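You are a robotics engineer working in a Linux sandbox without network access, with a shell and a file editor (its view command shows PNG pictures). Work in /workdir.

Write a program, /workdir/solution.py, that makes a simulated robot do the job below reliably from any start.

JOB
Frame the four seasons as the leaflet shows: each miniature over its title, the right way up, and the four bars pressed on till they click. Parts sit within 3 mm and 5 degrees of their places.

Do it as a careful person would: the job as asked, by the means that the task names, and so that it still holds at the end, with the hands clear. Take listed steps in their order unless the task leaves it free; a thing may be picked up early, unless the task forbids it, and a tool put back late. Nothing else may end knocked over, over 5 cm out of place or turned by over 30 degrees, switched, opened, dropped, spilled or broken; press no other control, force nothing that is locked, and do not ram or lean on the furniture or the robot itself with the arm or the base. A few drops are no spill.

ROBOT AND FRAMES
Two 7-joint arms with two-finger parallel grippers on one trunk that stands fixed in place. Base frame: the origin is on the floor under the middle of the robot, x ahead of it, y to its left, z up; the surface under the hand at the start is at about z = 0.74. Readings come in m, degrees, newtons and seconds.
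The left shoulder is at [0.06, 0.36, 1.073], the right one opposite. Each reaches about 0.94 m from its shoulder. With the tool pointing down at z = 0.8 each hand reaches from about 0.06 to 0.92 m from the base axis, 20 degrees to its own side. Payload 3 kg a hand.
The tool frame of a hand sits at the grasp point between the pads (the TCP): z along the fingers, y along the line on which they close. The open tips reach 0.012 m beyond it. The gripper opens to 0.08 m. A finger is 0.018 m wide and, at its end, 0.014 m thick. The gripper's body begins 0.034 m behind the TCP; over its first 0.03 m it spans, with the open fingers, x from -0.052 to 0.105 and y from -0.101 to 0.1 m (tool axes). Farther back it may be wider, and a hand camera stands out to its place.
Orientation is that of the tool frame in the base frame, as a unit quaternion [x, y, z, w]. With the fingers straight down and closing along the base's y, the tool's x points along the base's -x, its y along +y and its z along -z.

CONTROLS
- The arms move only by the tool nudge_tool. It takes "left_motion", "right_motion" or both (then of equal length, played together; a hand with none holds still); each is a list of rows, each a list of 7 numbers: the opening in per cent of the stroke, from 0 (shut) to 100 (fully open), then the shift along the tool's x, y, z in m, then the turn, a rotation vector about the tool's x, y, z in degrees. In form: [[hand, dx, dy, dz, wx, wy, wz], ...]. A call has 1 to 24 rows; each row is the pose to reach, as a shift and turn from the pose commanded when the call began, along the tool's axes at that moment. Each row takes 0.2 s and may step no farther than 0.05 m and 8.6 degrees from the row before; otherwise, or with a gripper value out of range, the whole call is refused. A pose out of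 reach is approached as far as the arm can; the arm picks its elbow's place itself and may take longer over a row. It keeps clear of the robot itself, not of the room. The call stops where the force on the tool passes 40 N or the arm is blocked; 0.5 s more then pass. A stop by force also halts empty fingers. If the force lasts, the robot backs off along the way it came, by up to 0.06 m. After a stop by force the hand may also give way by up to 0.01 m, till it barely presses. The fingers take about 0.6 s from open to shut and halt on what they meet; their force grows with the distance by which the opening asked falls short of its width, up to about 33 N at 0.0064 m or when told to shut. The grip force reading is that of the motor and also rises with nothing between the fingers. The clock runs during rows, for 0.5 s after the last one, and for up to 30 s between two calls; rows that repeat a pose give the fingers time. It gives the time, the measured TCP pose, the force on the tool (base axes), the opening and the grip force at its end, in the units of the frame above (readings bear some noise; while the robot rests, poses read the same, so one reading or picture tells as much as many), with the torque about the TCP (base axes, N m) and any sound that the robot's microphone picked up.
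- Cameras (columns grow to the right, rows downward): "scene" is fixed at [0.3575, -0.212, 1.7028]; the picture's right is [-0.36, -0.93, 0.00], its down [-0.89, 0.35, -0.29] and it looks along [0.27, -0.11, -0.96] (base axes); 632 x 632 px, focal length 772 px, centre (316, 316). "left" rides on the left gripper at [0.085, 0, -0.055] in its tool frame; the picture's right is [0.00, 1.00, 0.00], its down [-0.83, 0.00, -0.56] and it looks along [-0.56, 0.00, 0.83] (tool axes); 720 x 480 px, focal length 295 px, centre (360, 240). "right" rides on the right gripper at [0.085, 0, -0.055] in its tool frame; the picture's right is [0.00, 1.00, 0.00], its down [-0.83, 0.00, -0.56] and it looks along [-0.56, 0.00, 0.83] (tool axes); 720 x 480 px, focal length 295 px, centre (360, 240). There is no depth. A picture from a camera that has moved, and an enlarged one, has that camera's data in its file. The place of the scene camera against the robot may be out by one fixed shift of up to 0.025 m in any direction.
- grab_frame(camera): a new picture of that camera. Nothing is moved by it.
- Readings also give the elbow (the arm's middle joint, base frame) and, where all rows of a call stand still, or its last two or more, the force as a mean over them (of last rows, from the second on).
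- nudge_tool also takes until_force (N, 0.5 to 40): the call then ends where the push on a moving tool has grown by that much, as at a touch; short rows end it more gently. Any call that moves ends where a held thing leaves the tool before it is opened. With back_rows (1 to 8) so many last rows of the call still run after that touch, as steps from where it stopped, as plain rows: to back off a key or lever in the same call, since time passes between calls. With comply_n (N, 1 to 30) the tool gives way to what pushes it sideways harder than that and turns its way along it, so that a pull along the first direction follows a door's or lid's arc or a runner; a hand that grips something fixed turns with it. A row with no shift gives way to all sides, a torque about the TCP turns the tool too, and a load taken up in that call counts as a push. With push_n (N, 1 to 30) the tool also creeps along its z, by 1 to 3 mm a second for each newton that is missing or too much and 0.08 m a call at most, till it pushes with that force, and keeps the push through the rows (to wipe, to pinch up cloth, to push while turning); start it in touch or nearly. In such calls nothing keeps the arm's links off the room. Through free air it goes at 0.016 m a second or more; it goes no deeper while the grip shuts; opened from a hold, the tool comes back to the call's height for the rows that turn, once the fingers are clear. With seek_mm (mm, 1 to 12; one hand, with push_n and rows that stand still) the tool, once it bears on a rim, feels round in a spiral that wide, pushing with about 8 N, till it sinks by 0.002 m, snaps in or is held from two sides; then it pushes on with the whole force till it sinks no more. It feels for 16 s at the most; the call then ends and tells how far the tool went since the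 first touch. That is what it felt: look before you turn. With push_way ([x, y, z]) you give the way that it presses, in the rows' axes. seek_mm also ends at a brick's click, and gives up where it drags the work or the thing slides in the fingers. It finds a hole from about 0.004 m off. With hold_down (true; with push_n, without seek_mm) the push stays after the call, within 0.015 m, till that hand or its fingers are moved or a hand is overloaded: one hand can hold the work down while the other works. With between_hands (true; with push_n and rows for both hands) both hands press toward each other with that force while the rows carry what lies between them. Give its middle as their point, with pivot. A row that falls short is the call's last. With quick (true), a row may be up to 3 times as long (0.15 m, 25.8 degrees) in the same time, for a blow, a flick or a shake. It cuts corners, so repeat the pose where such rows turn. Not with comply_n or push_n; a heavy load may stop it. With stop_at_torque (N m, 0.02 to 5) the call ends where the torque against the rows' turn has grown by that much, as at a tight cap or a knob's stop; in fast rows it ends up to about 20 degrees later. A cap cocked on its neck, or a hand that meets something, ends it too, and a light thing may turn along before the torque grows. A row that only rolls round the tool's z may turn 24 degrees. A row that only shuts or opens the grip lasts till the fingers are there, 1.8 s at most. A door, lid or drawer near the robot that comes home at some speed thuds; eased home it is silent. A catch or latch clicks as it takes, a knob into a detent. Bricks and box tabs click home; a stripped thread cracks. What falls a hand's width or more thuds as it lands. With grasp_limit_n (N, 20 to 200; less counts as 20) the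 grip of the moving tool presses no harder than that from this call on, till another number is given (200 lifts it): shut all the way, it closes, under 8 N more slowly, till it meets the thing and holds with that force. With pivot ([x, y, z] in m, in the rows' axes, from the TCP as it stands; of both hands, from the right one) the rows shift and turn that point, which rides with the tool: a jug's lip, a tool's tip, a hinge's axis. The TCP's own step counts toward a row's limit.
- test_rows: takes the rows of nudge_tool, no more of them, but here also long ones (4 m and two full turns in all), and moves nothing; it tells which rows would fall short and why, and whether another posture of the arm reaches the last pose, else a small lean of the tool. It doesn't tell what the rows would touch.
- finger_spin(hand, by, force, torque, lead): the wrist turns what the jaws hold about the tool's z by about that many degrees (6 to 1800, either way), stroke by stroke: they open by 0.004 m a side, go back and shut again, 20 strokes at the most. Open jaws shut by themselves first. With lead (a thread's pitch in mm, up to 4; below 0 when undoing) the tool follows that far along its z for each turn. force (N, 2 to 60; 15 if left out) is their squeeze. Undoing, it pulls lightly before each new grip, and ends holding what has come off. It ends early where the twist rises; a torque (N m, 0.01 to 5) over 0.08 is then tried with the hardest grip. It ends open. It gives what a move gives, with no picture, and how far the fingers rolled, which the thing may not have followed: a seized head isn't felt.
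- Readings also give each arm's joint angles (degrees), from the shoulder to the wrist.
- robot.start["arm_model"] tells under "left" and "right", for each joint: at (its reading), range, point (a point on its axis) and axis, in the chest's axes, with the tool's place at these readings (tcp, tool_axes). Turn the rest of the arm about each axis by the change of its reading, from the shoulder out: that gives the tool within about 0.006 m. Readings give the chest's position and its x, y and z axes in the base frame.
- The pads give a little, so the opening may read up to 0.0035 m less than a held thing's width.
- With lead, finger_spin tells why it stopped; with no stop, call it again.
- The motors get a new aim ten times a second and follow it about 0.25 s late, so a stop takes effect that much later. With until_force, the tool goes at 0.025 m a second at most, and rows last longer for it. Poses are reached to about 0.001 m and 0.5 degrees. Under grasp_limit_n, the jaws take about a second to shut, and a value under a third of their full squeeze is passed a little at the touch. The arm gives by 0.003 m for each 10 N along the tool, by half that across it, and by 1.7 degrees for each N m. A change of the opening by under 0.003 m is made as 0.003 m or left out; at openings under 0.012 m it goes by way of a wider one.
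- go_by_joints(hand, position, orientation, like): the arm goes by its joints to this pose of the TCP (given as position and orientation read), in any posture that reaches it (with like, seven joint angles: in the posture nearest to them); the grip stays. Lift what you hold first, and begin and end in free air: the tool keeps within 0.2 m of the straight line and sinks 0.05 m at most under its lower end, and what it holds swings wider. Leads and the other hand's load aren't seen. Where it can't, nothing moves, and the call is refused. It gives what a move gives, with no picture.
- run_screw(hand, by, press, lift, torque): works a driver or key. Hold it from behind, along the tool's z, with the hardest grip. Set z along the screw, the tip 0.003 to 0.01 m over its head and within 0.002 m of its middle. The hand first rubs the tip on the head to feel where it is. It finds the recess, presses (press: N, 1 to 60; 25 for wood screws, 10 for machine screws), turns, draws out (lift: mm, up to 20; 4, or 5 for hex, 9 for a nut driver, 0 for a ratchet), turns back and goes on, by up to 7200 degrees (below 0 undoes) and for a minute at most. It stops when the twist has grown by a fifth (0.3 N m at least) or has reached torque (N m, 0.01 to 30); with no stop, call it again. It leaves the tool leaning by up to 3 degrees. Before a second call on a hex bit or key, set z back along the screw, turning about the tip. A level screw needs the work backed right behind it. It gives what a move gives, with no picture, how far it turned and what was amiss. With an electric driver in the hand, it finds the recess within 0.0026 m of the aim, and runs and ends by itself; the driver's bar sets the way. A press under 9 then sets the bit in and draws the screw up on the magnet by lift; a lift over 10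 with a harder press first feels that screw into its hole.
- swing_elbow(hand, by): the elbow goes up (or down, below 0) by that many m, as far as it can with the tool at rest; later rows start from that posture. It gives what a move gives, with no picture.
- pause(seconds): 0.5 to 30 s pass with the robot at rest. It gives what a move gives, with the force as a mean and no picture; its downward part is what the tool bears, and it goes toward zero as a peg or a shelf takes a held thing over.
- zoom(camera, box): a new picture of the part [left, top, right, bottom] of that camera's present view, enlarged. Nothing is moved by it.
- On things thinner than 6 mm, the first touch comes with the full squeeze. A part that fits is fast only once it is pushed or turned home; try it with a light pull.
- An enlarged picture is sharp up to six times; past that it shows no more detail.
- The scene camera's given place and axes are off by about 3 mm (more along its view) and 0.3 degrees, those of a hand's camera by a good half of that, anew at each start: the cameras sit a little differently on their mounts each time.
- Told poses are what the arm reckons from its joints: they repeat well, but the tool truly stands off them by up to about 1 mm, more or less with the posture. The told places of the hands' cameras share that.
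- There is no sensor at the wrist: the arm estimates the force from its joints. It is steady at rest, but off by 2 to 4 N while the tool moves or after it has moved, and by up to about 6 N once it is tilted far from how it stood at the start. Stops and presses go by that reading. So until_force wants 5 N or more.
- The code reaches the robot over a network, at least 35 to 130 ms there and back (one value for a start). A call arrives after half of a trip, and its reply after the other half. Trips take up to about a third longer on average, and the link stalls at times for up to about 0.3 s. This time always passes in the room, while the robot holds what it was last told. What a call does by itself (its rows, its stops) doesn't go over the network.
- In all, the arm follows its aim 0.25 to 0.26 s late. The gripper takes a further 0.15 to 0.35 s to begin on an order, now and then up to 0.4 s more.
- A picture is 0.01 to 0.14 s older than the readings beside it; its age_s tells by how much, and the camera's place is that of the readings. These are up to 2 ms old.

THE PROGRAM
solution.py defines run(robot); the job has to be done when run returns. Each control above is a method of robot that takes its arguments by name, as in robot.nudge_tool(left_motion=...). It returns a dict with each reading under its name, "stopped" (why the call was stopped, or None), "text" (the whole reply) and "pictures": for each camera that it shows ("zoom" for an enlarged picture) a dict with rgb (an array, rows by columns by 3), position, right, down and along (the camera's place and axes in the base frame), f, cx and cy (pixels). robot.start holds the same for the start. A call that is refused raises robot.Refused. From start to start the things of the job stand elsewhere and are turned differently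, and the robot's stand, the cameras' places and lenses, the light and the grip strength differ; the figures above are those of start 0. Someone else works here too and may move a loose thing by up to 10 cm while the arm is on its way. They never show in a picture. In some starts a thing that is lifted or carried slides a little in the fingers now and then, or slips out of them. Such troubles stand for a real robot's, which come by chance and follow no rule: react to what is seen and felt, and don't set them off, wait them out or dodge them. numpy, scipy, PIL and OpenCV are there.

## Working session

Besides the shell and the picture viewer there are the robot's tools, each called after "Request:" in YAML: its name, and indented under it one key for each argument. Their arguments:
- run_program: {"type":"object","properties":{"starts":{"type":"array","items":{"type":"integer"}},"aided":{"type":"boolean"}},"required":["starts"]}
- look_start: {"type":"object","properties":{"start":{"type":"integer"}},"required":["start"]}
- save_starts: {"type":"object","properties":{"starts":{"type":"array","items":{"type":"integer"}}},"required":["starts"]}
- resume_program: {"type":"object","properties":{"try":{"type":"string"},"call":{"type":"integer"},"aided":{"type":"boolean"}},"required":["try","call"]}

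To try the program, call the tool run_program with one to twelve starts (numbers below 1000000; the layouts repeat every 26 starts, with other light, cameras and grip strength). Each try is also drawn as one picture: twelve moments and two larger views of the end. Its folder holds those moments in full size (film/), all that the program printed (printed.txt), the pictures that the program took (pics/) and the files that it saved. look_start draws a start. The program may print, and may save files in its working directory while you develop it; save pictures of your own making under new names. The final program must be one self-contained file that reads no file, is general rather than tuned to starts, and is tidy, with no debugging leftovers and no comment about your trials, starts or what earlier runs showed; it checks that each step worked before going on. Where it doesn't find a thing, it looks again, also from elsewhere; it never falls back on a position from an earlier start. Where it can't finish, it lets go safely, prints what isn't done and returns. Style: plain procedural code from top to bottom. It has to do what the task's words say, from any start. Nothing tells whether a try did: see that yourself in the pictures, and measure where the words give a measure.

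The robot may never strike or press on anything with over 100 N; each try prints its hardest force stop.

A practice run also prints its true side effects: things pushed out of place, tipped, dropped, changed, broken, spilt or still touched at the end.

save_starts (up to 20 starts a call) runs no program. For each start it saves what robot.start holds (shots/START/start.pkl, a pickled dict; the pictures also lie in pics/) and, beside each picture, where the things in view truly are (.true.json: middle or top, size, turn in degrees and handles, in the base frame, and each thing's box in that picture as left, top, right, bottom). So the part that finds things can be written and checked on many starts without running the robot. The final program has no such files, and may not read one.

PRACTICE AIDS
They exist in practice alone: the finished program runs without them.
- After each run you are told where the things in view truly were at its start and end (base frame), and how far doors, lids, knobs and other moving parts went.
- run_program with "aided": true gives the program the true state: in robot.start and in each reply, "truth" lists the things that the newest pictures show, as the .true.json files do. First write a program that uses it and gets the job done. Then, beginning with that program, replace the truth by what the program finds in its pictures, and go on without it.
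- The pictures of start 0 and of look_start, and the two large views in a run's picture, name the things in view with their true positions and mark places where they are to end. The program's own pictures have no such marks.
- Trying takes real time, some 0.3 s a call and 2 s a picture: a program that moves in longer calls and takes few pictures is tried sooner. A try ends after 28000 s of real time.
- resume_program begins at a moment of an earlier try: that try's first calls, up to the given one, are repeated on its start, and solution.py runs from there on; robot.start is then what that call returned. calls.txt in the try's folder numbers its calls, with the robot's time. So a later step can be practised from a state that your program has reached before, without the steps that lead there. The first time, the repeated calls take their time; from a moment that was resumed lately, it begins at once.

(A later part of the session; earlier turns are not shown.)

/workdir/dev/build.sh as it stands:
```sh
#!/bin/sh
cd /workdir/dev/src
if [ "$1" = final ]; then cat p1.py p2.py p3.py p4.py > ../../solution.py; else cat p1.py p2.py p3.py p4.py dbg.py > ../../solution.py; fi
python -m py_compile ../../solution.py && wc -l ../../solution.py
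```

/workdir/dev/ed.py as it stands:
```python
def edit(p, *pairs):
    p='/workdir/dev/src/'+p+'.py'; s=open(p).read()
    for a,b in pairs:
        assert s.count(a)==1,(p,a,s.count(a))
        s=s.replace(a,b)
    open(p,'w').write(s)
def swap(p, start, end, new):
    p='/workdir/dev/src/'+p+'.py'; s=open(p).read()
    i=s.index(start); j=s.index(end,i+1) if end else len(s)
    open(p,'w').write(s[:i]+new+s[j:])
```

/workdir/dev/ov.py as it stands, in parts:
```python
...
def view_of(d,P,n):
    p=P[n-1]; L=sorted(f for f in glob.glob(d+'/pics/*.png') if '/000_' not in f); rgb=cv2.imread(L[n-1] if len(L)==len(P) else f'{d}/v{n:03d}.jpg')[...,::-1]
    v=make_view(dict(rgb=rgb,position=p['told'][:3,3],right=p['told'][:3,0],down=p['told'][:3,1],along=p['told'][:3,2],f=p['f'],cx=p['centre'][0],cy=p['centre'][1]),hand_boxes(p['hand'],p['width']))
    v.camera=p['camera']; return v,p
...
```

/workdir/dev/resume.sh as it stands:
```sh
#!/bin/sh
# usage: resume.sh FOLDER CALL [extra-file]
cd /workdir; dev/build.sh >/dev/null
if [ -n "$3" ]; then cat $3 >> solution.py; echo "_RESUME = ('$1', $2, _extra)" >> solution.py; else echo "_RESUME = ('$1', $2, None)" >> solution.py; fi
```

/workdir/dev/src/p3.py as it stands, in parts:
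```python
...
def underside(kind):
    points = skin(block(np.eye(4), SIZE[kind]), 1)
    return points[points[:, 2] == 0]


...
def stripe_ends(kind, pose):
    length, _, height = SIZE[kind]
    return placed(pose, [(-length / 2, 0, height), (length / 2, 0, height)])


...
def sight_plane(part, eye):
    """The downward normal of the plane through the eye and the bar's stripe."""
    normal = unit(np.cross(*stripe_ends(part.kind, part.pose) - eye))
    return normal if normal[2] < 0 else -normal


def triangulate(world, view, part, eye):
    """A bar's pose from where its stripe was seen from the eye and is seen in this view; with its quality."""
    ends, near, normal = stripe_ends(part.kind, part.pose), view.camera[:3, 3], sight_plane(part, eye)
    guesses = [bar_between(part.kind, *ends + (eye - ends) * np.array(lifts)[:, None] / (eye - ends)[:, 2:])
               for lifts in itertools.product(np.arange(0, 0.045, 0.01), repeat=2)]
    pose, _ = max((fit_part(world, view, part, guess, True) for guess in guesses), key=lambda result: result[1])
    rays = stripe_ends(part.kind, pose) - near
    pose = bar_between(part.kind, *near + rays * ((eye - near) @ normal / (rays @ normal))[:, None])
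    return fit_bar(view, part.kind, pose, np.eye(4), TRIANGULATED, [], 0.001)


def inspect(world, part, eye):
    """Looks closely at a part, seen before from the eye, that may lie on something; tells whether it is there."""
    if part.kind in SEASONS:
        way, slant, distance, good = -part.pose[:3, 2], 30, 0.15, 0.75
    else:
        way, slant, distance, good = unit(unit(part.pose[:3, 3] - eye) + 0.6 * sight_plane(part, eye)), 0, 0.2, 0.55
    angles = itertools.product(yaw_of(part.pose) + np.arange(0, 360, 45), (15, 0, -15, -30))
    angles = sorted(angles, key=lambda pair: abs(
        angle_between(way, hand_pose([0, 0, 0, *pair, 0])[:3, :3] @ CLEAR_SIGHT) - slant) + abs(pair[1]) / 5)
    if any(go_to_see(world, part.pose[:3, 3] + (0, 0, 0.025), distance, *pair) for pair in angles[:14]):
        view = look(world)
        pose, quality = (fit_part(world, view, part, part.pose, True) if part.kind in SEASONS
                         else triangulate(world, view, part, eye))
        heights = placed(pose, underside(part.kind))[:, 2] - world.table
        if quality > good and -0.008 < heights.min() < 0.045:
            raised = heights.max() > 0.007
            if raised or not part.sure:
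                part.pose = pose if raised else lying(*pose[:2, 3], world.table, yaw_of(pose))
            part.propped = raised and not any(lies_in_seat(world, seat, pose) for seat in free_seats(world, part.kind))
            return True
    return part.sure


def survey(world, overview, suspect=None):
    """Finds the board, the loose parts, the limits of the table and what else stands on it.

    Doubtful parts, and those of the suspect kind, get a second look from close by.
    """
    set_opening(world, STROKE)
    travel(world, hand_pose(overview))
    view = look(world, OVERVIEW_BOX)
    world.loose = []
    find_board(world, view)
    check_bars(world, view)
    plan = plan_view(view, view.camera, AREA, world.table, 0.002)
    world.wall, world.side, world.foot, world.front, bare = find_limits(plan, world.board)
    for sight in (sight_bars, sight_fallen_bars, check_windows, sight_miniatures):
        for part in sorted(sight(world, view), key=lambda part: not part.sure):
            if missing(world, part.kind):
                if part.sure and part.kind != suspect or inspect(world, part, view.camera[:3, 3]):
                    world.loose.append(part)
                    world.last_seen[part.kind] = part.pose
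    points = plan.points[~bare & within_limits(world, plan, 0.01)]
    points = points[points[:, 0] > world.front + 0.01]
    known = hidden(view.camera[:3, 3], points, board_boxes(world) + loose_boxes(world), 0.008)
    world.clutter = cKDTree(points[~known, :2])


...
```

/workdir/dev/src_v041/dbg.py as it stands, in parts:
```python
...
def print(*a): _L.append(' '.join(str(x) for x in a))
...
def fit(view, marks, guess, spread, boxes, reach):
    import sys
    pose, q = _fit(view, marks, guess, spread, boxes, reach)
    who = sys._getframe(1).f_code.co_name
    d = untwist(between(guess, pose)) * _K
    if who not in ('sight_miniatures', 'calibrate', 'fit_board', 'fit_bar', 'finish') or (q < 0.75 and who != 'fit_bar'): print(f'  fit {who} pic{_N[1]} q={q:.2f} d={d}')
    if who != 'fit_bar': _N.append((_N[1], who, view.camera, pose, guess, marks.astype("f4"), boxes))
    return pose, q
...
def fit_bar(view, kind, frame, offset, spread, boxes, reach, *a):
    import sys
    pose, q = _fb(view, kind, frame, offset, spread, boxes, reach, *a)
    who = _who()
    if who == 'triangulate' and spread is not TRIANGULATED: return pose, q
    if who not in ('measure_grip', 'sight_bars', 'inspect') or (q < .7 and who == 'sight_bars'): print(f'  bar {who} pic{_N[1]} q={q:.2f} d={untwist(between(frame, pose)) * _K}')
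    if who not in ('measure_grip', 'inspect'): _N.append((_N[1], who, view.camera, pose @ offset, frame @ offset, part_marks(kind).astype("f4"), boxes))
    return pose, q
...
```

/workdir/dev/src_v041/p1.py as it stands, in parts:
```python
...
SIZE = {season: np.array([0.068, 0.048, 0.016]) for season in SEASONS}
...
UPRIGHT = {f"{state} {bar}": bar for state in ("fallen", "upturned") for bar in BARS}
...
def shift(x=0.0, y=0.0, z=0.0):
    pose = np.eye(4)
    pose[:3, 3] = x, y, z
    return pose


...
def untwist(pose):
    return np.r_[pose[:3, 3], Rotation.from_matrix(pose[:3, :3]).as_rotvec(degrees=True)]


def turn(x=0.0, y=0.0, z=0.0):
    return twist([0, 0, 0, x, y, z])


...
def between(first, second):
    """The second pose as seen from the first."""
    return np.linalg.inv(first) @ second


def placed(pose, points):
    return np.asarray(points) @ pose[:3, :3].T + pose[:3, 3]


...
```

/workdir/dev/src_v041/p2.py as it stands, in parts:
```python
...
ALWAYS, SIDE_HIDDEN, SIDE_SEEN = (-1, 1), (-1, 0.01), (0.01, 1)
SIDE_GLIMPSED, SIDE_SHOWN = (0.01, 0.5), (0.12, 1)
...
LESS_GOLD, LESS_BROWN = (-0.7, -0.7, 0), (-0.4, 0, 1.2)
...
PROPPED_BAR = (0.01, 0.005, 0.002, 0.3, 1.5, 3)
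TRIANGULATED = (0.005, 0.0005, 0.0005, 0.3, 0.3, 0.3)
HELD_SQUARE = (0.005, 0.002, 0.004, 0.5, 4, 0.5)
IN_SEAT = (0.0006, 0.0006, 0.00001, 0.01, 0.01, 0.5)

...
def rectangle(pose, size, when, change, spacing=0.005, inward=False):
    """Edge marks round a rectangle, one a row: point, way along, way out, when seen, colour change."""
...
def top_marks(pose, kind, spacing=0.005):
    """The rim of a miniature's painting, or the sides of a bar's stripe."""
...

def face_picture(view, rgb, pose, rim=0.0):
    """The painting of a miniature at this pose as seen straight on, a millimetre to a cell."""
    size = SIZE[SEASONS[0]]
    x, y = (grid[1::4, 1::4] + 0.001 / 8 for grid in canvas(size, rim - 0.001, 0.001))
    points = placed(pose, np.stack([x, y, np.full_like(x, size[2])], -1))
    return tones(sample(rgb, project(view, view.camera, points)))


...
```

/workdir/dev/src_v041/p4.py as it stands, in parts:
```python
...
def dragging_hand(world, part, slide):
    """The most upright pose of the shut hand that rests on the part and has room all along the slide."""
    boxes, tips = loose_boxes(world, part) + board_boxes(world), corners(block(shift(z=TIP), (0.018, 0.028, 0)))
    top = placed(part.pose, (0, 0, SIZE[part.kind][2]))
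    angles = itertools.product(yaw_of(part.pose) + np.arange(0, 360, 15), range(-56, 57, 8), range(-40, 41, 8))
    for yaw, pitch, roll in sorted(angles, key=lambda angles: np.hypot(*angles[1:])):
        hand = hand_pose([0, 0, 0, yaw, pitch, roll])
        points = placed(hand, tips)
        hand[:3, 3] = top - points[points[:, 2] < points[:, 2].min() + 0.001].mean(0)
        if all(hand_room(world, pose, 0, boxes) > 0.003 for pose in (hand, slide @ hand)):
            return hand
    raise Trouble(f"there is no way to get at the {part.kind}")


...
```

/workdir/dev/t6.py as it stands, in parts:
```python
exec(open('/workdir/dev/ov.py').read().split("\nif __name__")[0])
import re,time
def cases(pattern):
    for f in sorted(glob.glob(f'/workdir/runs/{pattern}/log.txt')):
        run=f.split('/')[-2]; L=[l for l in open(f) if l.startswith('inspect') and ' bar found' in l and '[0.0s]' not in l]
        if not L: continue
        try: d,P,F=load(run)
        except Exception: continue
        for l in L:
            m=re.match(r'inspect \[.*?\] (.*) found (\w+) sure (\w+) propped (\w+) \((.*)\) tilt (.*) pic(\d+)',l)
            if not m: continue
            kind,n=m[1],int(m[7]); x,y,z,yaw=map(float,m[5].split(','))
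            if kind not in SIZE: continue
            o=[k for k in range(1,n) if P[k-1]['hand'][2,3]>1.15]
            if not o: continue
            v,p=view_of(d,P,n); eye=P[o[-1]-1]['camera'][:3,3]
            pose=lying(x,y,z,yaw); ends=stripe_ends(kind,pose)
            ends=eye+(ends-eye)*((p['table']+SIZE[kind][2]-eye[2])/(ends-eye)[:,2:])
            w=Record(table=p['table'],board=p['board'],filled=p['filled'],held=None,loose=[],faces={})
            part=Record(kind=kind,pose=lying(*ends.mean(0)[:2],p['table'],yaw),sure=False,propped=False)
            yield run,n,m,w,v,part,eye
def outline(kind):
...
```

```bash
cd /workdir; python - <<'E'
exec(open('dev/ed.py').read())
edit('p2',("TRIANGULATED = (0.005, 0.0005, 0.0005, 0.3, 0.3, 0.3)\n","TRIANGULATED = (0.005, 0.0005, 0.0005, 0.3, 0.3, 0.3)\nLEANING_BAR = (0.0001, 0.0005, 0.0005, 8, 0.3, 0.3)\n"),
('''def face_picture(view''','''def fit_lean(first, second, kind, pose):
    """Rolls a bar about the middle line of its top until its outline fits both views; gives pose and quality."""
    drop = shift(z=-SIZE[kind][2])
    sides = np.vstack([rectangle(shift(), SIZE[kind] - 0.0005, SIDE_HIDDEN, LESS_BROWN),
                       rectangle(drop, SIZE[kind] - 0.0005, SIDE_SHOWN, LESS_BROWN)])
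    marks = np.vstack([sides[sides[:, 3] != 0]] + ([] if kind in UPRIGHT else [top_marks(drop, kind)]))
    results = []
    for roll in (-45, -20, 20, 45):
        top, quality = fit(second, marks, pose @ np.linalg.inv(drop) @ turn(x=roll), LEANING_BAR, [], 0.002)
        results.append((top @ drop, min(quality, fit(first, marks, top, TRIANGULATED, [], 0.001)[1])))
    return max(results, key=lambda result: result[1])


def face_picture(view'''))
E
cat > dev/t7.py <<'E'
exec(open('/workdir/dev/t6.py').read().split("\nif __name__")[0].replace("yield run,n,m,w,v,part,eye","yield run,n,m,w,v,part,view_of(d,P,o[-1])[0]"))
for run,n,m,w,v,part,first in cases(sys.argv[1]):
    pose,q=triangulate(w,v,part,first.camera[:3,3]); h=SIZE[part.kind][2]
    if q>.72: continue
    p2,q2=fit_lean(first,v,part.kind,pose)
    print(run,n,part.kind,m[2],m[4],f'q {q:.2f} z {pose[2,3]-w.table:.4f} lean q {q2:.2f}',untwist(between(pose,p2))[3].round(),(p2@shift(z=-0+h/2))[:3,3].round(4).tolist(), round((placed(p2,underside(part.kind))[:,2]-w.table).min(),4))
E
python dev/t7.py '04*'; python dev/t7.py '03*'; grep -B4 -A8 "pic67$" runs/041_start53/log.txt | cut -c1-200;  grep -B4 -A8 "pic69$" runs/041_start55/log.txt | cut -c1-200
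```

```text
040_start40 11 fallen long bar False False q 0.35 z 0.0024 lean q 0.24 16.0 [0.8626, -0.2356, 0.7519] -0.0059
040_start40 12 fallen long bar False False q 0.49 z 0.0409 lean q 0.42 -32.0 [0.8405, -0.2317, 0.7913] 0.0317
040_start40 14 fallen long bar False False q 0.45 z 0.0009 lean q 0.31 40.0 [0.863, -0.2419, 0.7522] -0.0031
040_start40 15 fallen long bar False False q 0.45 z 0.0006 lean q 0.31 41.0 [0.8626, -0.2399, 0.752] -0.0036
040_start40 30 fallen short bar False False q 0.71 z 0.0045 lean q 0.53 -24.0 [0.7034, 0.0287, 0.7544] 0.0008
040_start40 31 fallen short bar False False q 0.27 z 0.0003 lean q 0.52 29.0 [0.7013, 0.0218, 0.7507] -0.0036
040_start40 50 fallen long bar False False q 0.44 z 0.0003 lean q 0.50 -32.0 [0.8726, -0.2357, 0.7509] -0.0041
040_start40 51 fallen long bar False False q 0.47 z 0.0004 lean q 0.50 -32.0 [0.8727, -0.2384, 0.751] -0.004
040_start45 2 upturned short bar False False q 0.39 z -0.0010 lean q 0.31 20.0 [0.5577, -0.0503, 0.7517] -0.0065
040_start45 3 upturned short bar False False q 0.34 z -0.0050 lean q 0.31 18.0 [0.5615, -0.0479, 0.7475] -0.0068
040_start45 23 upturned short bar False False q 0.47 z -0.0012 lean q 0.27 46.0 [0.5621, -0.0435, 0.7539] -0.0038
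040_start45 24 upturned short bar True False q 0.45 z -0.0011 lean q 0.27 23.0 [0.56, -0.0463, 0.7513] -0.0042
040_start45 27 upturned short bar True False q 0.72 z -0.0021 lean q 0.32 17.0 [0.5599, -0.0463, 0.7498] -0.0072
040_start45 39 upturned short bar False False q 0.26 z 0.0201 lean q 0.21 43.0 [0.5605, -0.0515, 0.7743] -0.0008
040_start45 40 upturned short bar False False q 0.40 z 0.0003 lean q 0.27 49.0 [0.5593, -0.0446, 0.7558] 0.0015
040_start45 50 upturned short bar False False q 0.49 z 0.0212 lean q 0.16 -53.0 [0.7357, 0.1493, 0.7774] 0.0151
040_start45 51 upturned short bar False False q 0.55 z 0.0168 lean q 0.16 18.0 [0.7239, 0.1525, 0.7686] 0.0003
040_start45 85 upturned short bar False False q 0.41 z 0.0043 lean q 0.29 46.0 [0.5592, -0.0462, 0.7593] 0.0011
040_start45 86 upturned short bar False False q 0.33 z -0.0006 lean q 0.21 47.0 [0.5599, -0.0443, 0.7546] -0.0002
040_start45 94 upturned short bar False False q 0.35 z 0.0074 lean q 0.18 -20.0 [0.565, -0.0589, 0.7595] -0.004
040_start45 95 upturned short bar False False q 0.46 z 0.0174 lean q 0.29 17.0 [0.5661, -0.0541, 0.7691] -0.0012
040_start45 97 short bar True False q 0.70 z 0.0014 lean q 0.63 16.0 [0.5596, -0.0421, 0.7534] -0.0003
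040_start51 85 upturned short bar False False q 0.35 z 0.0321 lean q 0.13 19.0 [0.7173, 0.1374, 0.7854] 0.029
040_start51 86 upturned short bar False False q 0.30 z 0.0358 lean q 0.10 -47.0 [0.728, 0.1408, 0.7922] 0.0306
041_start53 67 long bar False False q 0.19 z 0.0014 lean q 0.17 19.0 [0.733, -0.2476, 0.7537] -0.0083
041_start55 69 long bar False False q 0.10 z -0.0050 lean q 0.18 53.0 [0.7937, -0.2838, 0.7521] -0.0027
041_start63 61 long bar False False q 0.41 z -0.0003 lean q 0.65 -48.0 [0.7958, -0.2488, 0.7562] 0.0007
041_start63 63 long bar False False q 0.35 z 0.0003 lean q 0.69 -49.0 [0.7961, -0.2484, 0.7565] 0.0004
041_start63 65 long bar False False q 0.37 z 0.0005 lean q 0.72 -48.0 [0.7958, -0.2486, 0.7565] 0.0006
041_start63 67 long bar False False q 0.45 z -0.0005 lean q 0.60 -48.0 [0.7958, -0.2486, 0.7556] -0.0005
041_start63 69 long bar False False q 0.45 z 0.0000 lean q 0.73 -47.0 [0.7957, -0.2488, 0.7558] -0.0001
041_start63 71 long bar False False q 0.43 z -0.0008 lean q 0.77 -46.0 [0.7951, -0.2503, 0.7551] -0.0006
041_start63 72 upturned long bar False False q 0.50 z -0.0056 lean q 0.09 46.0 [0.266, -0.1046, 0.7505] -0.005
041_start63 74 long bar False False q 0.43 z -0.0006 lean q 0.77 -46.0 [0.795, -0.2503, 0.7552] -0.0006
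041_start63 75 upturned long bar False False q 0.47 z -0.0050 lean q 0.02 -18.0 [0.2784, -0.1067, 0.748] -0.0071
041_start63 77 long bar False False q 0.47 z -0.0004 lean q 0.66 -48.0 [0.796, -0.2488, 0.7557] -0.0004
041_start63 78 fallen long bar False False q 0.40 z 0.0314 lean q 0.06 46.0 [0.606, 0.168, 0.7834] 0.0134
030_start18 95 long bar False False q 0.32 z 0.0219 lean q 0.45 29.0 [0.737, -0.2319, 0.7755] 0.0117
034_start5 19 fallen long bar True True q 0.64 z 0.0059 lean q 0.70 13.0 [0.5619, -0.2397, 0.7542] 0.0019
035_start5 22 fallen long bar True True q 0.68 z 0.0040 lean q 0.57 -23.0 [0.5619, -0.2451, 0.7533] -0.0042
036_start40 14 fallen long bar False False q 0.31 z 0.0264 lean q 0.11 43.0 [0.8424, -0.232, 0.7777] 0.0076
036_start40 15 fallen long bar False False q 0.36 z 0.0284 lean q 0.12 -17.0 [0.8499, -0.2331, 0.778] 0.0248
036_start40 19 fallen long bar True True q 0.53 z 0.0008 lean q 0.00 -54.0 [0.8769, -0.2341, 0.7535] -0.0018
038_start35 64 fallen long bar True False q 0.61 z 0.0008 lean q 0.74 -17.0 [0.753, -0.4064, 0.7504] -0.0024
038_start35 68 fallen long bar True False q 0.36 z 0.0003 lean q 0.50 -44.0 [0.7685, -0.4282, 0.7517] -0.0038
038_start35 74 fallen long bar True False q 0.62 z -0.0003 lean q 0.35 -16.0 [0.771, -0.4247, 0.749] -0.0034
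038_start35 77 fallen long bar True False q 0.35 z -0.0002 lean q 0.45 -43.0 [0.7685, -0.4285, 0.7512] -0.0039
038_start35 80 fallen long bar True False q 0.36 z 0.0007 lean q 0.50 -44.0 [0.7686, -0.4287, 0.7522] -0.0028
038_start35 89 fallen long bar True False q 0.59 z 0.0014 lean q 0.53 -43.0 [0.7701, -0.4275, 0.7528] -0.0031
038_start39 113 long bar True False q 0.00 z 0.0020 lean q 0.05 45.0 [0.8196, -0.2095, 0.7577] 0.0021
039_start35 2 upturned long bar True False q 0.62 z 0.0002 lean q 0.50 -17.0 [0.7677, -0.4279, 0.7528] -0.0027
  bar sight_bars pic66 q=0.58 d=[ 0.35  0.08 -0.04  0.02  0.   -0.12]
  tuck [ 26  16 -18  72   7 108   9] -> [ 26  16 -18  72   7 108   9] room 0.152 -> 0.152 z 1.240
  tuck [  15   25   -5  102    0   52 -128] -> [  39   29  -32  101   16   53 -138] room 0.151 -> 0.201 z 0.957
  bar triangulate pic67 q=0.19 d=[ 1.9   0.02  0.01 -0.   -0.02  0.03]
inspect [2.8s] long bar found False sure False propped False (0.737,-0.249,0.7398,78) tilt 0.0 pic67
  bar sight_fallen_bars pic67 q=0.88 d=[ 0.67 -0.95  0.07 -0.01 -0.01  0.51]
  bar triangulate pic68 q=0.91 d=[ 0.05  0.07 -0.66 -0.03  0.06  0.01]
inspect [2.3s] fallen long bar found True sure False propped False (0.753,-0.253,0.7398,79) tilt 0.0 pic68
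survey [11.4s] board (0.580,-0.240,0.7398,-96) wall -0.584 side -0.496 foot 0.833 front 0.346 clutter 3683 sho(0.578,-0.083,0.7398,-4) sho(0.610,-0.000,0.7398,1) fal(0.753,-0.253,0.7398,79)
next_move [0.0s] seat 4 fallen long bar [0. 0. 0.] place None
  bar measure_loose pic69 q=0.95 d=[-0.87 -0.44  0.6   0.    0.03 -0.1 ]
  grip fallen long bar pic70 edge q=0.94 w=0.0234 d=[-0.   -0.12  0.81  0.   -0.01 -0.14]
pick [0.2s] fallen long bar w=0.0234 stance [ 0.75 -0.25  0.78 78.25  0.03 -0.22] grip [-0.   -0.12  0.81  0.   -0.01 -0.14]
Looking again: a move was stopped: stopped in row 4 (right hand): the held thing left the tool; the commanded pose is now the measured one.
@288 survey
  bar sight_bars pic68 q=0.55 d=[ 0.48 -0.13 -0.03  0.02 -0.   -0.07]
  bar triangulate pic69 q=0.32 d=[-4.3  -0.07 -0.03  0.01  0.    0.01]
inspect [2.4s] long bar found False sure False propped False (0.801,-0.283,0.7403,89) tilt 0.0 pic69
  bar sight_fallen_bars pic69 q=0.98 d=[-0.37 -0.82  0.04 -0.    0.    0.91]
  bar triangulate pic70 q=0.91 d=[ 0.01 -0.12  0.85  0.08  0.04 -0.24]
inspect [2.0s] fallen long bar found True sure False propped False (0.820,-0.284,0.7403,89) tilt 0.0 pic70
survey [10.3s] board (0.601,-0.201,0.7403,170) wall -0.536 side -0.464 foot 0.879 front 0.346 clutter 1903 sho(0.586,0.029,0.7403,7) sho(0.628,-0.030,0.7403,0) fal(0.820,-0.284,0.7403,89)
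next_move [0.6s] seat 5 fallen long bar [ 0.  0. -9.] place (0.801,-0.286,0.7403,89)
  bar measure_loose pic71 q=0.99 d=[-2.62  0.45  1.15 -0.05  0.02  0.18]
  grip fallen long bar pic72 edge q=0.89 w=0.0235 d=[ 0.28 -0.23  1.65  0.   -0.11 -0.07]
pick [0.3s] fallen long bar w=0.0235 stance [ 0.82 -0.29  0.77 88.87 -0.04 -9.18] grip [ 0.28 -0.23  1.65  0.   -0.11 -0.07]
```

```bash
cd /workdir; python - <<'E'
exec(open('dev/ed.py').read())
edit('p3',
('''def triangulate(world, view, part, eye):
    """A bar's pose from where its stripe was seen from the eye and is seen in this view; with its quality."""
    ends, near, normal = stripe_ends(part.kind, part.pose), view.camera[:3, 3], sight_plane(part, eye)
''','''def triangulate(world, first, view, part):
    """A bar's pose from where its stripe was seen in the first view and is seen in this one; with its quality."""
    eye, near = first.camera[:3, 3], view.camera[:3, 3]
    ends, normal = stripe_ends(part.kind, part.pose), sight_plane(part, eye)
'''),
('''    return fit_bar(view, part.kind, pose, np.eye(4), TRIANGULATED, [], 0.001)
''','''    pose, quality = fit_bar(view, part.kind, pose, np.eye(4), TRIANGULATED, [], 0.001)
    return (pose, quality) if quality > 0.55 else fit_lean(first, view, part.kind, pose)
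'''),
('''def inspect(world, part, eye):
    """Looks closely at a part, seen before from the eye, that may lie on something; tells whether it is there."""
''','''def inspect(world, part, first):
    """Looks closely at a part, seen in the first view, that may lie on something; tells whether it is there."""
    eye = first.camera[:3, 3]
'''),
("triangulate(world, view, part, eye))","triangulate(world, first, view, part))"),
("inspect(world, part, view.camera[:3, 3])","inspect(world, part, view)"))
edit('p4',
('''    top = placed(part.pose, (0, 0, SIZE[part.kind][2]))
''','''    ridge = placed(part.pose, [(0, side * SIZE[part.kind][1] / 2, SIZE[part.kind][2]) for side in (-1, 1)])
    top = ridge[ridge[:, 2] > ridge[:, 2].max() - 0.004].mean(0)
'''))
E
dev/resume.sh 041_start63 215
```

```text
(no output)
```

Request:
resume_program:
  try: "041_start63"
  call: 215

```text
start 63: the program ran to its end; ended at 795 s after 149 calls; force stops 0; side effects: none; picture: runs/042_start63/film.png
truly, at the start (base frame, m): frame backboard middle [0.671, -0.185, 0.752], turned -87.0 degrees; autumn miniature middle [0.453, -0.198, 0.748], turned -109.0 degrees; winter miniature middle [0.65, -0.391, 0.748], turned -39.0 degrees; spring miniature middle [0.754, -0.431, 0.748], turned -96.0 degrees; summer miniature middle [0.829, -0.411, 0.748], turned 88.0 degrees; long frame bar middle [0.812, -0.191, 0.752], turned -89.0 degrees; short frame bar middle [0.633, -0.028, 0.752], turned -86.0 degrees; long frame bar middle [0.853, -0.21, 0.752], turned -90.0 degrees; short frame bar middle [0.728, 0.037, 0.752], turned -107.0 degrees; rinsing grid middle [0.615, 0.112, 0.767], turned 90.0 degrees; rinsing grid middle [0.703, 0.112, 0.767], turned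 90.0 degrees; yellow rinsing cup middle [0.615, 0.195, 0.762], turned 90.0 degrees; blue rinsing cup middle [0.703, 0.195, 0.762], turned 90.0 degrees; rinsing grid middle [0.791, 0.112, 0.767], turned 90.0 degrees; red rinsing cup middle [0.791, 0.195, 0.762], turned 90.0 degrees
truly, at the end (base frame, m): frame backboard middle [0.671, -0.185, 0.752], turned -87.0 degrees; autumn miniature middle [0.636, -0.144, 0.762], turned -87.0 degrees; winter miniature middle [0.641, -0.23, 0.762], turned -87.0 degrees; spring miniature middle [0.708, -0.139, 0.762], turned -87.0 degrees; summer miniature middle [0.712, -0.226, 0.762], turned -87.0 degrees; long frame bar middle [0.583, -0.19, 0.766], turned -87.0 degrees; short frame bar middle [0.633, -0.028, 0.752], turned -86.0 degrees; long frame bar middle [0.826, -0.334, 0.749], turned -99.0 degrees; short frame bar middle [0.728, 0.037, 0.752], turned -107.0 degrees; frame leaflet middle [0.98, -0.201, 0.873], turned -91.0 degrees; yellow rinsing cup middle [0.615, 0.195, 0.762], turned 90.0 degrees; brush washer base middle [0.675, 0.35, 0.758], turned -90.0 degrees; red ringed brush middle [0.67, 0.483, 0.761], turned -90.0 degrees; yellow ringed brush middle [0.67, 0.514, 0.761], turned -90.0 degrees
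Looking again: the fingers met something at the fallen long bar.
Looking again: the fingers met something at the fallen long bar.
Looking again: the fingers met something at the fallen long bar.
Looking again: the fingers met something at the fallen long bar.
Looking again: a move was stopped: stopped in row 7 (right hand): the held thing left the tool; the commanded pose is now the measured one.
Looking again: the fallen long bar is no longer where it was.
Looking again: the long bar is no longer where it was.
Looking again: the long bar is no longer where it was.
END filled [0, 1, 2, 3, 5] elbow [0.068, 65.1, 3.0] cpu 83
```

```bash
cd /workdir; cut -c1-210 runs/042_start63/log.txt | grep -v "tuck\|left w"
```

```text
@215 survey
  bar sight_bars pic1 q=0.67 d=[-0.14  0.08  0.02 -0.01 -0.    0.09]
  bar triangulate pic2 q=0.48 d=[ 0.04 -0.   -0.07 -0.01 -0.   -0.01]
  fit fit_lean pic2 q=0.67 d=[ 0.   -0.45 -0.72 -2.7   0.01  0.05]
  fit fit_lean pic2 q=0.88 d=[-0.09  0.92  0.42  0.23 -0.02  0.05]
  fit fit_lean pic2 q=0.41 d=[ 0.   -0.19 -0.11 -4.66 -0.03  0.03]
  fit fit_lean pic2 q=0.94 d=[-0.02  0.28  0.03  0.   -0.    0.04]
  fit fit_lean pic2 q=0.37 d=[ 0.   -0.04 -0.02  1.47  0.    0.  ]
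  fit fit_lean pic2 q=0.55 d=[-0.1   0.39 -0.41  0.06  0.07  0.07]
  fit fit_lean pic2 q=0.70 d=[ 0.   -0.88  0.67 24.67  0.01 -0.  ]
  fit fit_lean pic2 q=0.43 d=[ 0.    0.04  0.94 -0.02  0.    0.  ]
inspect [3.1s] long bar found True sure False propped True (0.804,-0.251,0.7482,79) tilt 47.7 pic2
survey [6.9s] board (0.671,-0.185,0.7404,-87) wall -0.534 side -0.420 foot 0.881 front 0.344 clutter 1780 sho(0.728,0.037,0.7404,-17) sho(0.634,-0.028,0.7404,4) lon(0.804,-0.251,0.7482,79)
next_move [2.3s] seat 4 long bar None place None
dragging_hand [0.0s] long bar (0.804,-0.251,0.7482,79) slide [ -0. -70.] stance [ 0.79 -0.25  0.78 78.87  0.    0.  ]
  t=450.9 row 8 (right hand): the force on the tool changed by as much as  [] F=[-0.6, 0.6, 0.6] w=0.0
@229 survey
  bar sight_fallen_bars pic3 q=0.89 d=[-0.92 -0.05 -0.02  0.02 -0.   -0.85]
  bar triangulate pic4 q=0.86 d=[ 0.03  0.02 -0.22 -0.06  0.04  0.  ]
inspect [2.0s] fallen long bar found True sure False propped False (0.797,-0.257,0.7404,81) tilt 0.0 pic4
survey [7.5s] board (0.671,-0.185,0.7404,-87) wall -0.534 side -0.418 foot 0.881 front 0.346 clutter 1802 sho(0.728,0.037,0.7404,-17) sho(0.633,-0.028,0.7404,4) fal(0.797,-0.257,0.7404,81)
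next_move [1.1s] seat 4 fallen long bar [  0. -10.  -3.] place (0.751,-0.374,0.7404,36)
  bar measure_loose pic5 q=1.00 d=[-1.45 -0.42  0.43 -0.    0.08 -0.34]
  t=495.1 row 8 (right hand): the force on the tool changed by as much as  [] F=[-0.1, -1.5, 0.8] w=0.0336
pick TROUBLE the fingers met something at the fallen long bar
Looking again: the fingers met something at the fallen long bar.
@244 survey
  bar sight_bars pic6 q=0.60 d=[ 3.6  -0.18 -0.02  0.01  0.    0.16]
  bar sight_fallen_bars pic6 q=0.95 d=[ 1.   -0.28 -0.03  0.03 -0.   -0.85]
  bar triangulate pic7 q=0.90 d=[ 0.06  0.06 -0.38 -0.05  0.06  0.02]
inspect [2.1s] fallen long bar found True sure False propped False (0.797,-0.257,0.7404,81) tilt 0.0 pic7
survey [7.5s] board (0.671,-0.185,0.7404,-87) wall -0.534 side -0.420 foot 0.881 front 0.346 clutter 1789 sho(0.728,0.037,0.7404,-17) sho(0.633,-0.028,0.7404,4) fal(0.797,-0.257,0.7404,81)
next_move [1.3s] seat 4 fallen long bar [  0. -10.  -3.] place (0.751,-0.374,0.7404,36)
  bar measure_loose pic8 q=0.99 d=[-1.1  -0.27  0.54 -0.    0.07 -0.21]
  t=535.3 row 8 (right hand): the force on the tool changed by as much as  [] F=[-0.5, 0.1, -0.3] w=0.0339
pick TROUBLE the fingers met something at the fallen long bar
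Looking again: the fingers met something at the fallen long bar.
@259 survey
  bar sight_bars pic9 q=0.59 d=[-1.04 -0.04 -0.04  0.02  0.    0.11]
  bar triangulate pic10 q=0.00 d=[-0.    0.02  0.01 -0.   -0.01  0.05]
  fit fit_lean pic10 q=0.05 d=[ 0.   -0.13 -0.14 -2.45 -0.11  0.09]
  fit fit_lean pic10 q=0.55 d=[ 0.02  0.16  0.07 -0.03  0.03 -0.06]
  fit fit_lean pic10 q=0.06 d=[ 0.   -0.06 -0.02 -1.12 -0.03  0.07]
  fit fit_lean pic10 q=0.43 d=[ 0.01 -0.08 -0.03 -0.   -0.    0.06]
  fit fit_lean pic10 q=0.09 d=[ 0.   -0.02  0.   -0.1   0.01  0.03]
  fit fit_lean pic10 q=0.49 d=[ 0.    0.01 -0.02  0.04 -0.02 -0.02]
  fit fit_lean pic10 q=0.13 d=[-0.   -0.06  0.04 -0.57 -0.01 -0.  ]
  fit fit_lean pic10 q=0.73 d=[ 0.01  0.1  -0.24  0.06 -0.01 -0.  ]
inspect [2.9s] long bar found False sure False propped False (0.780,-0.257,0.7404,81) tilt 0.0 pic10
  bar sight_fallen_bars pic10 q=0.94 d=[ 1.4  -0.25 -0.06  0.02  0.   -0.84]
  bar triangulate pic11 q=0.86 d=[ 0.1   0.04 -0.48 -0.05 -0.02  0.  ]
inspect [2.0s] fallen long bar found True sure False propped False (0.797,-0.258,0.7404,81) tilt 0.0 pic11
survey [10.1s] board (0.671,-0.185,0.7404,-87) wall -0.534 side -0.416 foot 0.881 front 0.464 clutter 1168 sho(0.728,0.037,0.7404,-17) sho(0.633,-0.028,0.7404,4) fal(0.797,-0.258,0.7404,81)
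next_move [1.3s] seat 4 fallen long bar [  0. -10.  -3.] place (0.744,-0.404,0.7404,36)
  bar measure_loose pic12 q=0.99 d=[-1.13 -0.35  0.48 -0.    0.09 -0.17]
  t=576.7 row 8 (right hand): the force on the tool changed by as much as  [] F=[-0.7, -0.6, -0.7] w=0.0344
pick TROUBLE the fingers met something at the fallen long bar
Looking again: the fingers met something at the fallen long bar.
@275 survey
  bar sight_bars pic13 q=0.63 d=[-0.83  0.01 -0.04  0.02 -0.   -0.04]
  bar triangulate pic14 q=0.00 d=[ 0.   -0.03 -0.    0.   -0.    0.03]
  fit fit_lean pic14 q=0.09 d=[-0.   -0.28 -0.36 -2.58  0.07 -0.06]
  fit fit_lean pic14 q=0.55 d=[-0.04  0.39  0.18 -0.02 -0.03  0.05]
  fit fit_lean pic14 q=0.10 d=[-0.   -0.12 -0.05 -1.12  0.01 -0.03]
  fit fit_lean pic14 q=0.52 d=[-0.01  0.17 -0.02 -0.   -0.    0.02]
  fit fit_lean pic14 q=0.10 d=[ 0.   -0.01  0.   -0.07  0.01  0.05]
  fit fit_lean pic14 q=0.52 d=[ 0.01  0.04 -0.04  0.04 -0.04 -0.04]
  fit fit_lean pic14 q=0.14 d=[ 0.    0.05 -0.07 -3.57 -0.07 -0.09]
  fit fit_lean pic14 q=0.76 d=[-0.03  0.09 -0.2   0.11  0.06  0.03]
inspect [2.8s] long bar found False sure False propped False (0.780,-0.257,0.7404,81) tilt 0.0 pic14
  bar sight_fallen_bars pic14 q=0.93 d=[ 1.39 -0.19 -0.12  0.02  0.02 -0.85]
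  bar triangulate pic15 q=0.89 d=[ 0.08  0.05 -0.32 -0.04 -0.    0.02]
inspect [2.1s] fallen long bar found True sure False propped False (0.797,-0.257,0.7404,81) tilt 0.0 pic15
survey [10.1s] board (0.671,-0.185,0.7404,-87) wall -0.534 side -0.418 foot 0.881 front 0.466 clutter 1113 sho(0.634,-0.028,0.7404,4) sho(0.728,0.037,0.7404,-17) fal(0.797,-0.257,0.7404,81)
next_move [1.2s] seat 4 fallen long bar [  0. -10.  -3.] place (0.746,-0.374,0.7404,36)
  bar measure_loose pic16 q=0.99 d=[-1.33 -0.36  0.81 -0.    0.1  -0.18]
  t=618.3 row 8 (right hand): the force on the tool changed by as much as  [] F=[-0.8, -0.8, 1.9] w=0.0344
pick TROUBLE the fingers met something at the fallen long bar
Looking again: the fingers met something at the fallen long bar.
@291 survey
  bar sight_fallen_bars pic17 q=0.99 d=[-0.43  0.13 -0.04  0.01 -0.01 -0.92]
  bar triangulate pic18 q=0.91 d=[ 0.03 -0.05  0.21 -0.04  0.03 -0.  ]
inspect [1.6s] fallen long bar found True sure False propped False (0.797,-0.257,0.7404,81) tilt 0.0 pic18
survey [6.6s] board (0.671,-0.185,0.7404,-87) wall -0.534 side -0.422 foot 0.881 front 0.398 clutter 2138 sho(0.728,0.037,0.7404,-17) sho(0.633,-0.028,0.7404,4) fal(0.797,-0.257,0.7404,81)
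next_move [0.8s] seat 4 fallen long bar [ 0.  0. -3.] place (0.753,-0.374,0.7404,36)
  bar measure_loose pic19 q=1.00 d=[-1.8  -0.21  0.94 -0.01  0.08 -0.12]
  t=662.6 row 7 (right hand): the held thing left the tool; the commanded  [] F=[-0.6, 1.5, -0.7] w=0.0134
pick TROUBLE a move was stopped: stopped in row 7 (right hand): the held thing left the tool; the commanded pose is now the measured one
Looking again: a move was stopped: stopped in row 7 (right hand): the held thing left the tool; the commanded pose is now the measured one.
@309 survey
  bar sight_fallen_bars pic20 q=0.98 d=[-0.39  0.31 -0.01  0.01 -0.   -0.71]
  bar triangulate pic21 q=0.87 d=[ 0.08  0.01  0.15 -0.04  0.1   0.01]
inspect [1.8s] fallen long bar found True sure False propped False (0.799,-0.257,0.7404,81) tilt 0.0 pic21
survey [6.6s] board (0.671,-0.185,0.7404,-87) wall -0.534 side -0.424 foot 0.881 front 0.394 clutter 2093 sho(0.633,-0.028,0.7404,4) sho(0.728,0.037,0.7404,-17) fal(0.799,-0.257,0.7404,81)
next_move [0.6s] seat 4 fallen long bar [0. 0. 0.] place (0.749,-0.374,0.7404,36)
  bar measure_loose pic22 q=0.41 d=[-5.01  5.66 -0.05  0.    0.02 -2.1 ]
pick TROUBLE the fallen long bar is no longer where it was
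Looking again: the fallen long bar is no longer where it was.
@322 survey
  bar sight_bars pic23 q=0.66 d=[ 0.2   0.08 -0.01  0.01 -0.    0.  ]
  bar sight_bars pic23 q=0.00 d=[-0.   -0.17  0.    0.    0.   -0.71]
survey [3.1s] board (0.671,-0.185,0.7404,-87) wall -0.534 side -0.534 foot 0.881 front 0.286 clutter 2043 lon(0.805,-0.330,0.7404,81) sho(0.632,-0.029,0.7404,4) sho(0.728,0.036,0.7404,-17)
next_move [0.0s] seat 4 long bar [180.   0.   0.] place None
  bar measure_loose pic24 q=0.00 d=[-0.03 -0.47  0.03  0.    0.    0.28]
pick TROUBLE the long bar is no longer where it was
Looking again: the long bar is no longer where it was.
@335 survey
  bar sight_bars pic25 q=0.66 d=[ 0.55  0.07 -0.01  0.01 -0.    0.03]
  bar triangulate pic26 q=0.00 d=[ 0.    0.03  0.   -0.    0.   -0.04]
  fit fit_lean pic26 q=0.10 d=[ 0.    0.04  0.08  6.71  0.02 -0.01]
  fit fit_lean pic26 q=0.71 d=[-0.    0.03 -0.   -0.   -0.    0.02]
  fit fit_lean pic26 q=0.10 d=[ 0.    0.02  0.02  4.12  0.02 -0.05]
  fit fit_lean pic26 q=0.56 d=[ 0.01 -0.09  0.01 -0.04  0.01  0.04]
  fit fit_lean pic26 q=0.10 d=[-0.   -0.04  0.01  0.76 -0.01 -0.07]
  fit fit_lean pic26 q=0.77 d=[-0.05  0.14 -0.23  0.09  0.08  0.06]
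  fit fit_lean pic26 q=0.08 d=[-0.   -0.07  0.05 -2.55 -0.02 -0.03]
  fit fit_lean pic26 q=0.45 d=[-0.01 -0.19  0.84 -0.17 -0.   -0.  ]
inspect [2.5s] long bar found True sure True propped False (0.805,-0.330,0.7404,81) tilt 0.0 pic26
survey [5.9s] board (0.671,-0.185,0.7404,-87) wall -0.534 side -0.534 foot 0.881 front 0.286 clutter 2038 lon(0.805,-0.330,0.7404,81) sho(0.728,0.037,0.7404,-17) sho(0.632,-0.029,0.7404,4)
next_move [0.0s] seat 4 long bar [180.   0.   0.] place None
  bar measure_loose pic27 q=0.00 d=[-0.01 -0.41  0.02  0.    0.    0.23]
pick TROUBLE the long bar is no longer where it was
Looking again: the long bar is no longer where it was.
@358 survey
  bar sight_bars pic28 q=0.66 d=[-2.9  -0.06 -0.02  0.01 -0.    0.05]
  bar sight_fallen_bars pic28 q=1.00 d=[ 0.89  0.43 -0.04  0.02 -0.    1.17]
  bar sight_fallen_bars pic28 q=0.71 d=[ 0.9   1.27  0.02 -0.    0.    0.35]
  bar triangulate pic29 q=0.99 d=[ 0.04 -0.   -0.12 -0.06  0.05  0.  ]
inspect [1.9s] fallen long bar found True sure False propped False (0.826,-0.334,0.7404,81) tilt 0.0 pic29
survey [8.2s] board (0.671,-0.185,0.7404,-87) wall -0.534 side -0.418 foot 0.881 front 0.344 clutter 3047 sho(0.812,-0.301,0.7404,81) sho(0.633,-0.028,0.7404,4) fal(0.826,-0.334,0.7404,81)
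```

```bash
cd /workdir; python dev/ov.py 042_start63 5 19 22 23
```

```text
(no output)
```

View /workdir/dev/a.png

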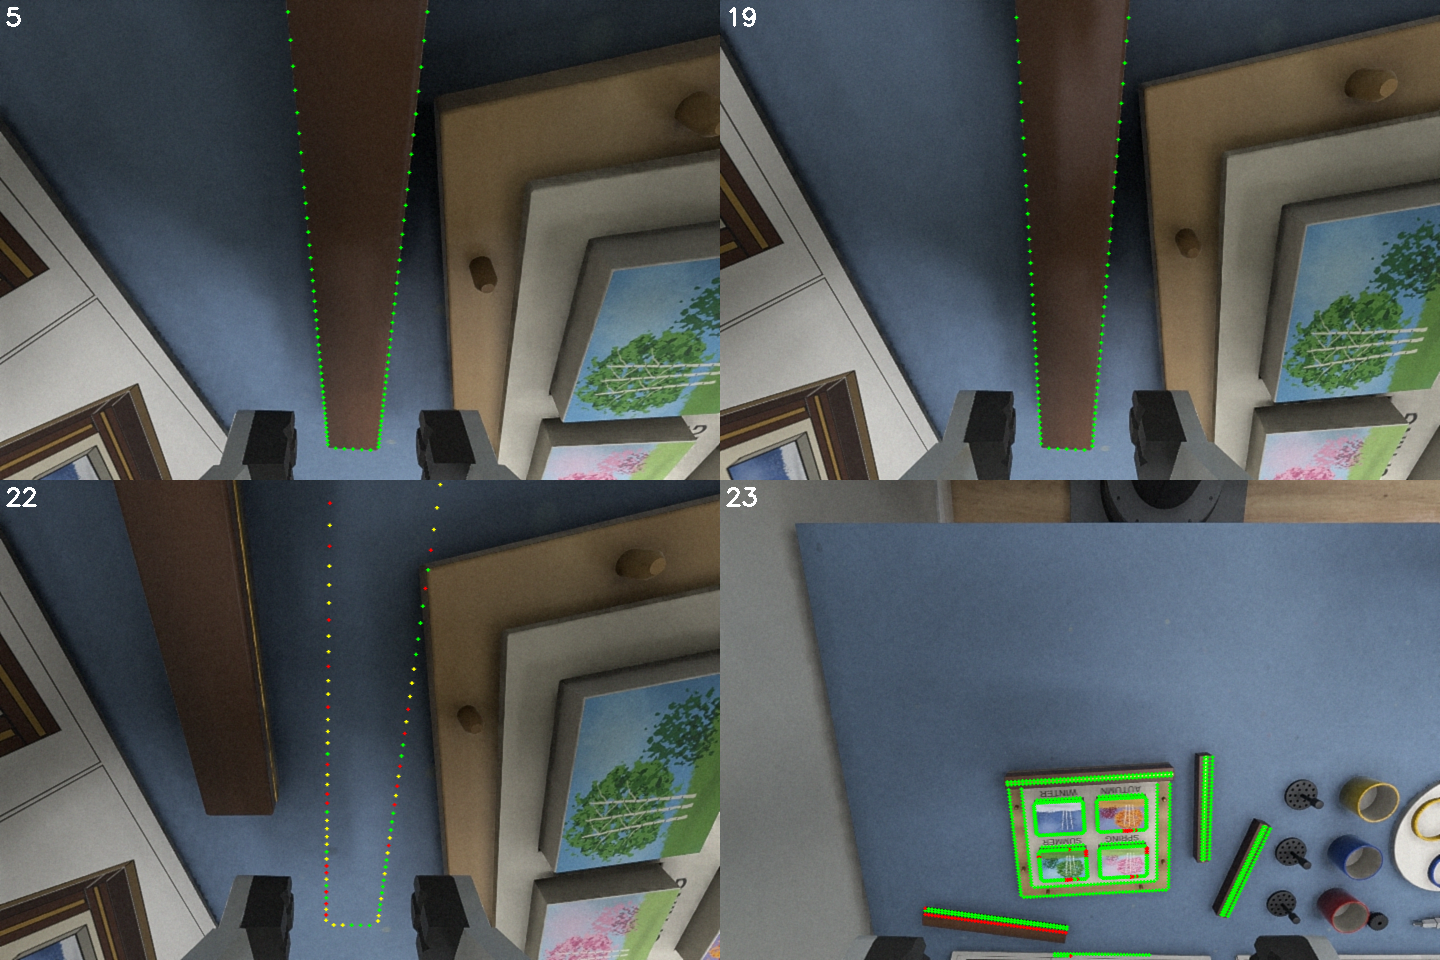

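```bash
cd /workdir; grep -c "Looking again: the fingers met" runs/03[7-9]*/log.txt runs/04*/log.txt | grep -v ":0"; grep -h "Looking again" runs/03[78]*/log.txt runs/04[01]*/log.txt | cut -c1-70 | sed 's/row [0-9]*/row N/' | sort | uniq -c | sort -rn; for f in runs/04[01]*/log.txt; do echo "$(basename $(dirname $f)) surveys $(grep -c '^survey' $f): $(grep 'bar sight_bars' $f | sed 's/.*pic\([0-9]*\) q=\([0-9.]*\).*/\1:\2/' | tr '\n' ' ')"; done
```

```text
runs/040_start45/log.txt:1
runs/040_start51/log.txt:1
runs/042_start63/log.txt:4
     13 Looking again: a move was stopped: stopped in row N (right hand): the 
      7 Looking again: the spring is no longer where it was.
      7 Looking again: no long bar is in sight.
      7 Looking again: a move was stopped: stopped in row N (right hand): the
      4 Looking again: the winter is no longer where it was.
      4 Looking again: the short bar is no longer where it was.
      4 Looking again: the fallen long bar is no longer where it was.
      4 Looking again: no summer is in sight.
      3 Looking again: the short bar does not lie right in its seat.
      3 Looking again: the fallen long bar is not between the fingers.
      2 Looking again: the long bar is no longer where it was.
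      1 Looking again: the upturned short bar is no longer where it was.
      1 Looking again: the short bar has shifted in the fingers.
      1 Looking again: the long bar would not line up with its seat.
      1 Looking again: the long bar does not lie right in its seat.
      1 Looking again: the left hand was stopped: stopped in row N (left hand)
      1 Looking again: the fingers met something at the upturned short bar.
      1 Looking again: the fingers met something at the short bar.
      1 Looking again: no short bar is in sight.
040_start40 surveys 24: 
040_start41 surveys 13: 
040_start42 surveys 13: 
040_start43 surveys 12: 1:0.00 7:0.65 78:0.57 
040_start44 surveys 12: 
040_start45 surveys 15: 
040_start46 surveys 15: 
040_start47 surveys 13: 
040_start48 surveys 13: 
040_start49 surveys 15: 
040_start50 surveys 13: 
040_start51 surveys 19: 
041_start52 surveys 13: 
041_start53 surveys 15: 66:0.58 
041_start54 surveys 12: 
041_start55 surveys 16: 68:0.55 74:0.54 
041_start56 surveys 18: 
041_start57 surveys 14: 
041_start58 surveys 15: 
041_start59 surveys 13: 
041_start60 surveys 13: 
041_start61 surveys 16: 
041_start62 surveys 12: 
041_start63 surveys 16: 60:0.67 62:0.67 64:0.67 66:0.67 68:0.67 70:0.67 73:0.67 73:0.00 76:0.67 
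```

```bash
cd /workdir; for f in $(grep -l "held thing left the tool; the commanded pose" runs/03[789]*/log.txt runs/04*/log.txt); do echo "$(basename $(dirname $f)): $(grep -E '^(pick|Looking again: a move|Looking again: the .* not between|SEATED|Looking again: the .* shifted)' $f | sed -E 's/^pick \[[^]]*\] (.*) w=.*/\1/; s/^Looking again: a move.*/DROP/; s/^Looking.*between.*/MISS/; s/^Looking.*shifted.*/SHIFT/; s/^SEATED.*/ok/; s/^pick TROUBLE.*/(pick)/; s/long bar/L/; s/short bar/S/; s/fallen /f/; s/upturned /u/; s/(summer|spring|winter|autumn)/m/' | tr '\n' ' ')"; done
```

```text
038_start35: m m ok (pick) m m ok m ok m ok L DROP fL fL DROP (pick) (pick) (pick) MISS (pick) (pick) (pick) MISS (pick) MISS 
038_start39: m ok m m ok (pick) m m ok m ok L L L ok L L DROP fL DROP (pick) (pick) fL fL L ok S ok S ok 
039_start35: uL fL L ok L L ok S DROP S ok S ok 
040_start40: m m ok m ok m (pick) m DROP m ok m m ok L ok L L ok S DROP S ok fS fS S ok 
040_start47: m ok m m ok m ok m ok L DROP L ok L L ok S ok S ok 
040_start50: m DROP m m ok m ok m ok m ok L ok L L ok S ok S ok 
040_start51: m ok m (pick) m m ok m ok m m ok L ok L L ok S DROP (pick) fS fS S ok S ok 
041_start53: m ok (pick) m ok m ok m m ok L ok L L DROP fL L ok S ok S ok 
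041_start55: m m ok m ok m m ok m ok L L ok L DROP fL fL L ok S ok S ok 
041_start56: m DROP m ok m ok m m ok m m ok L DROP L DROP L DROP L L ok L L ok S ok S ok 
041_start58: m DROP m m ok m m ok m DROP m ok m ok L ok L L ok S ok S ok 
041_start61: m m ok m (pick) m m ok m ok m DROP m ok L ok L L ok S ok S ok 
041_start62: m ok m DROP m ok m ok m ok L ok L L ok S ok S ok 
041_start63: m ok m m ok m ok m ok L ok L DROP 
042_start63: (pick) (pick) (pick) (pick) (pick) DROP (pick) (pick) (pick) 
```

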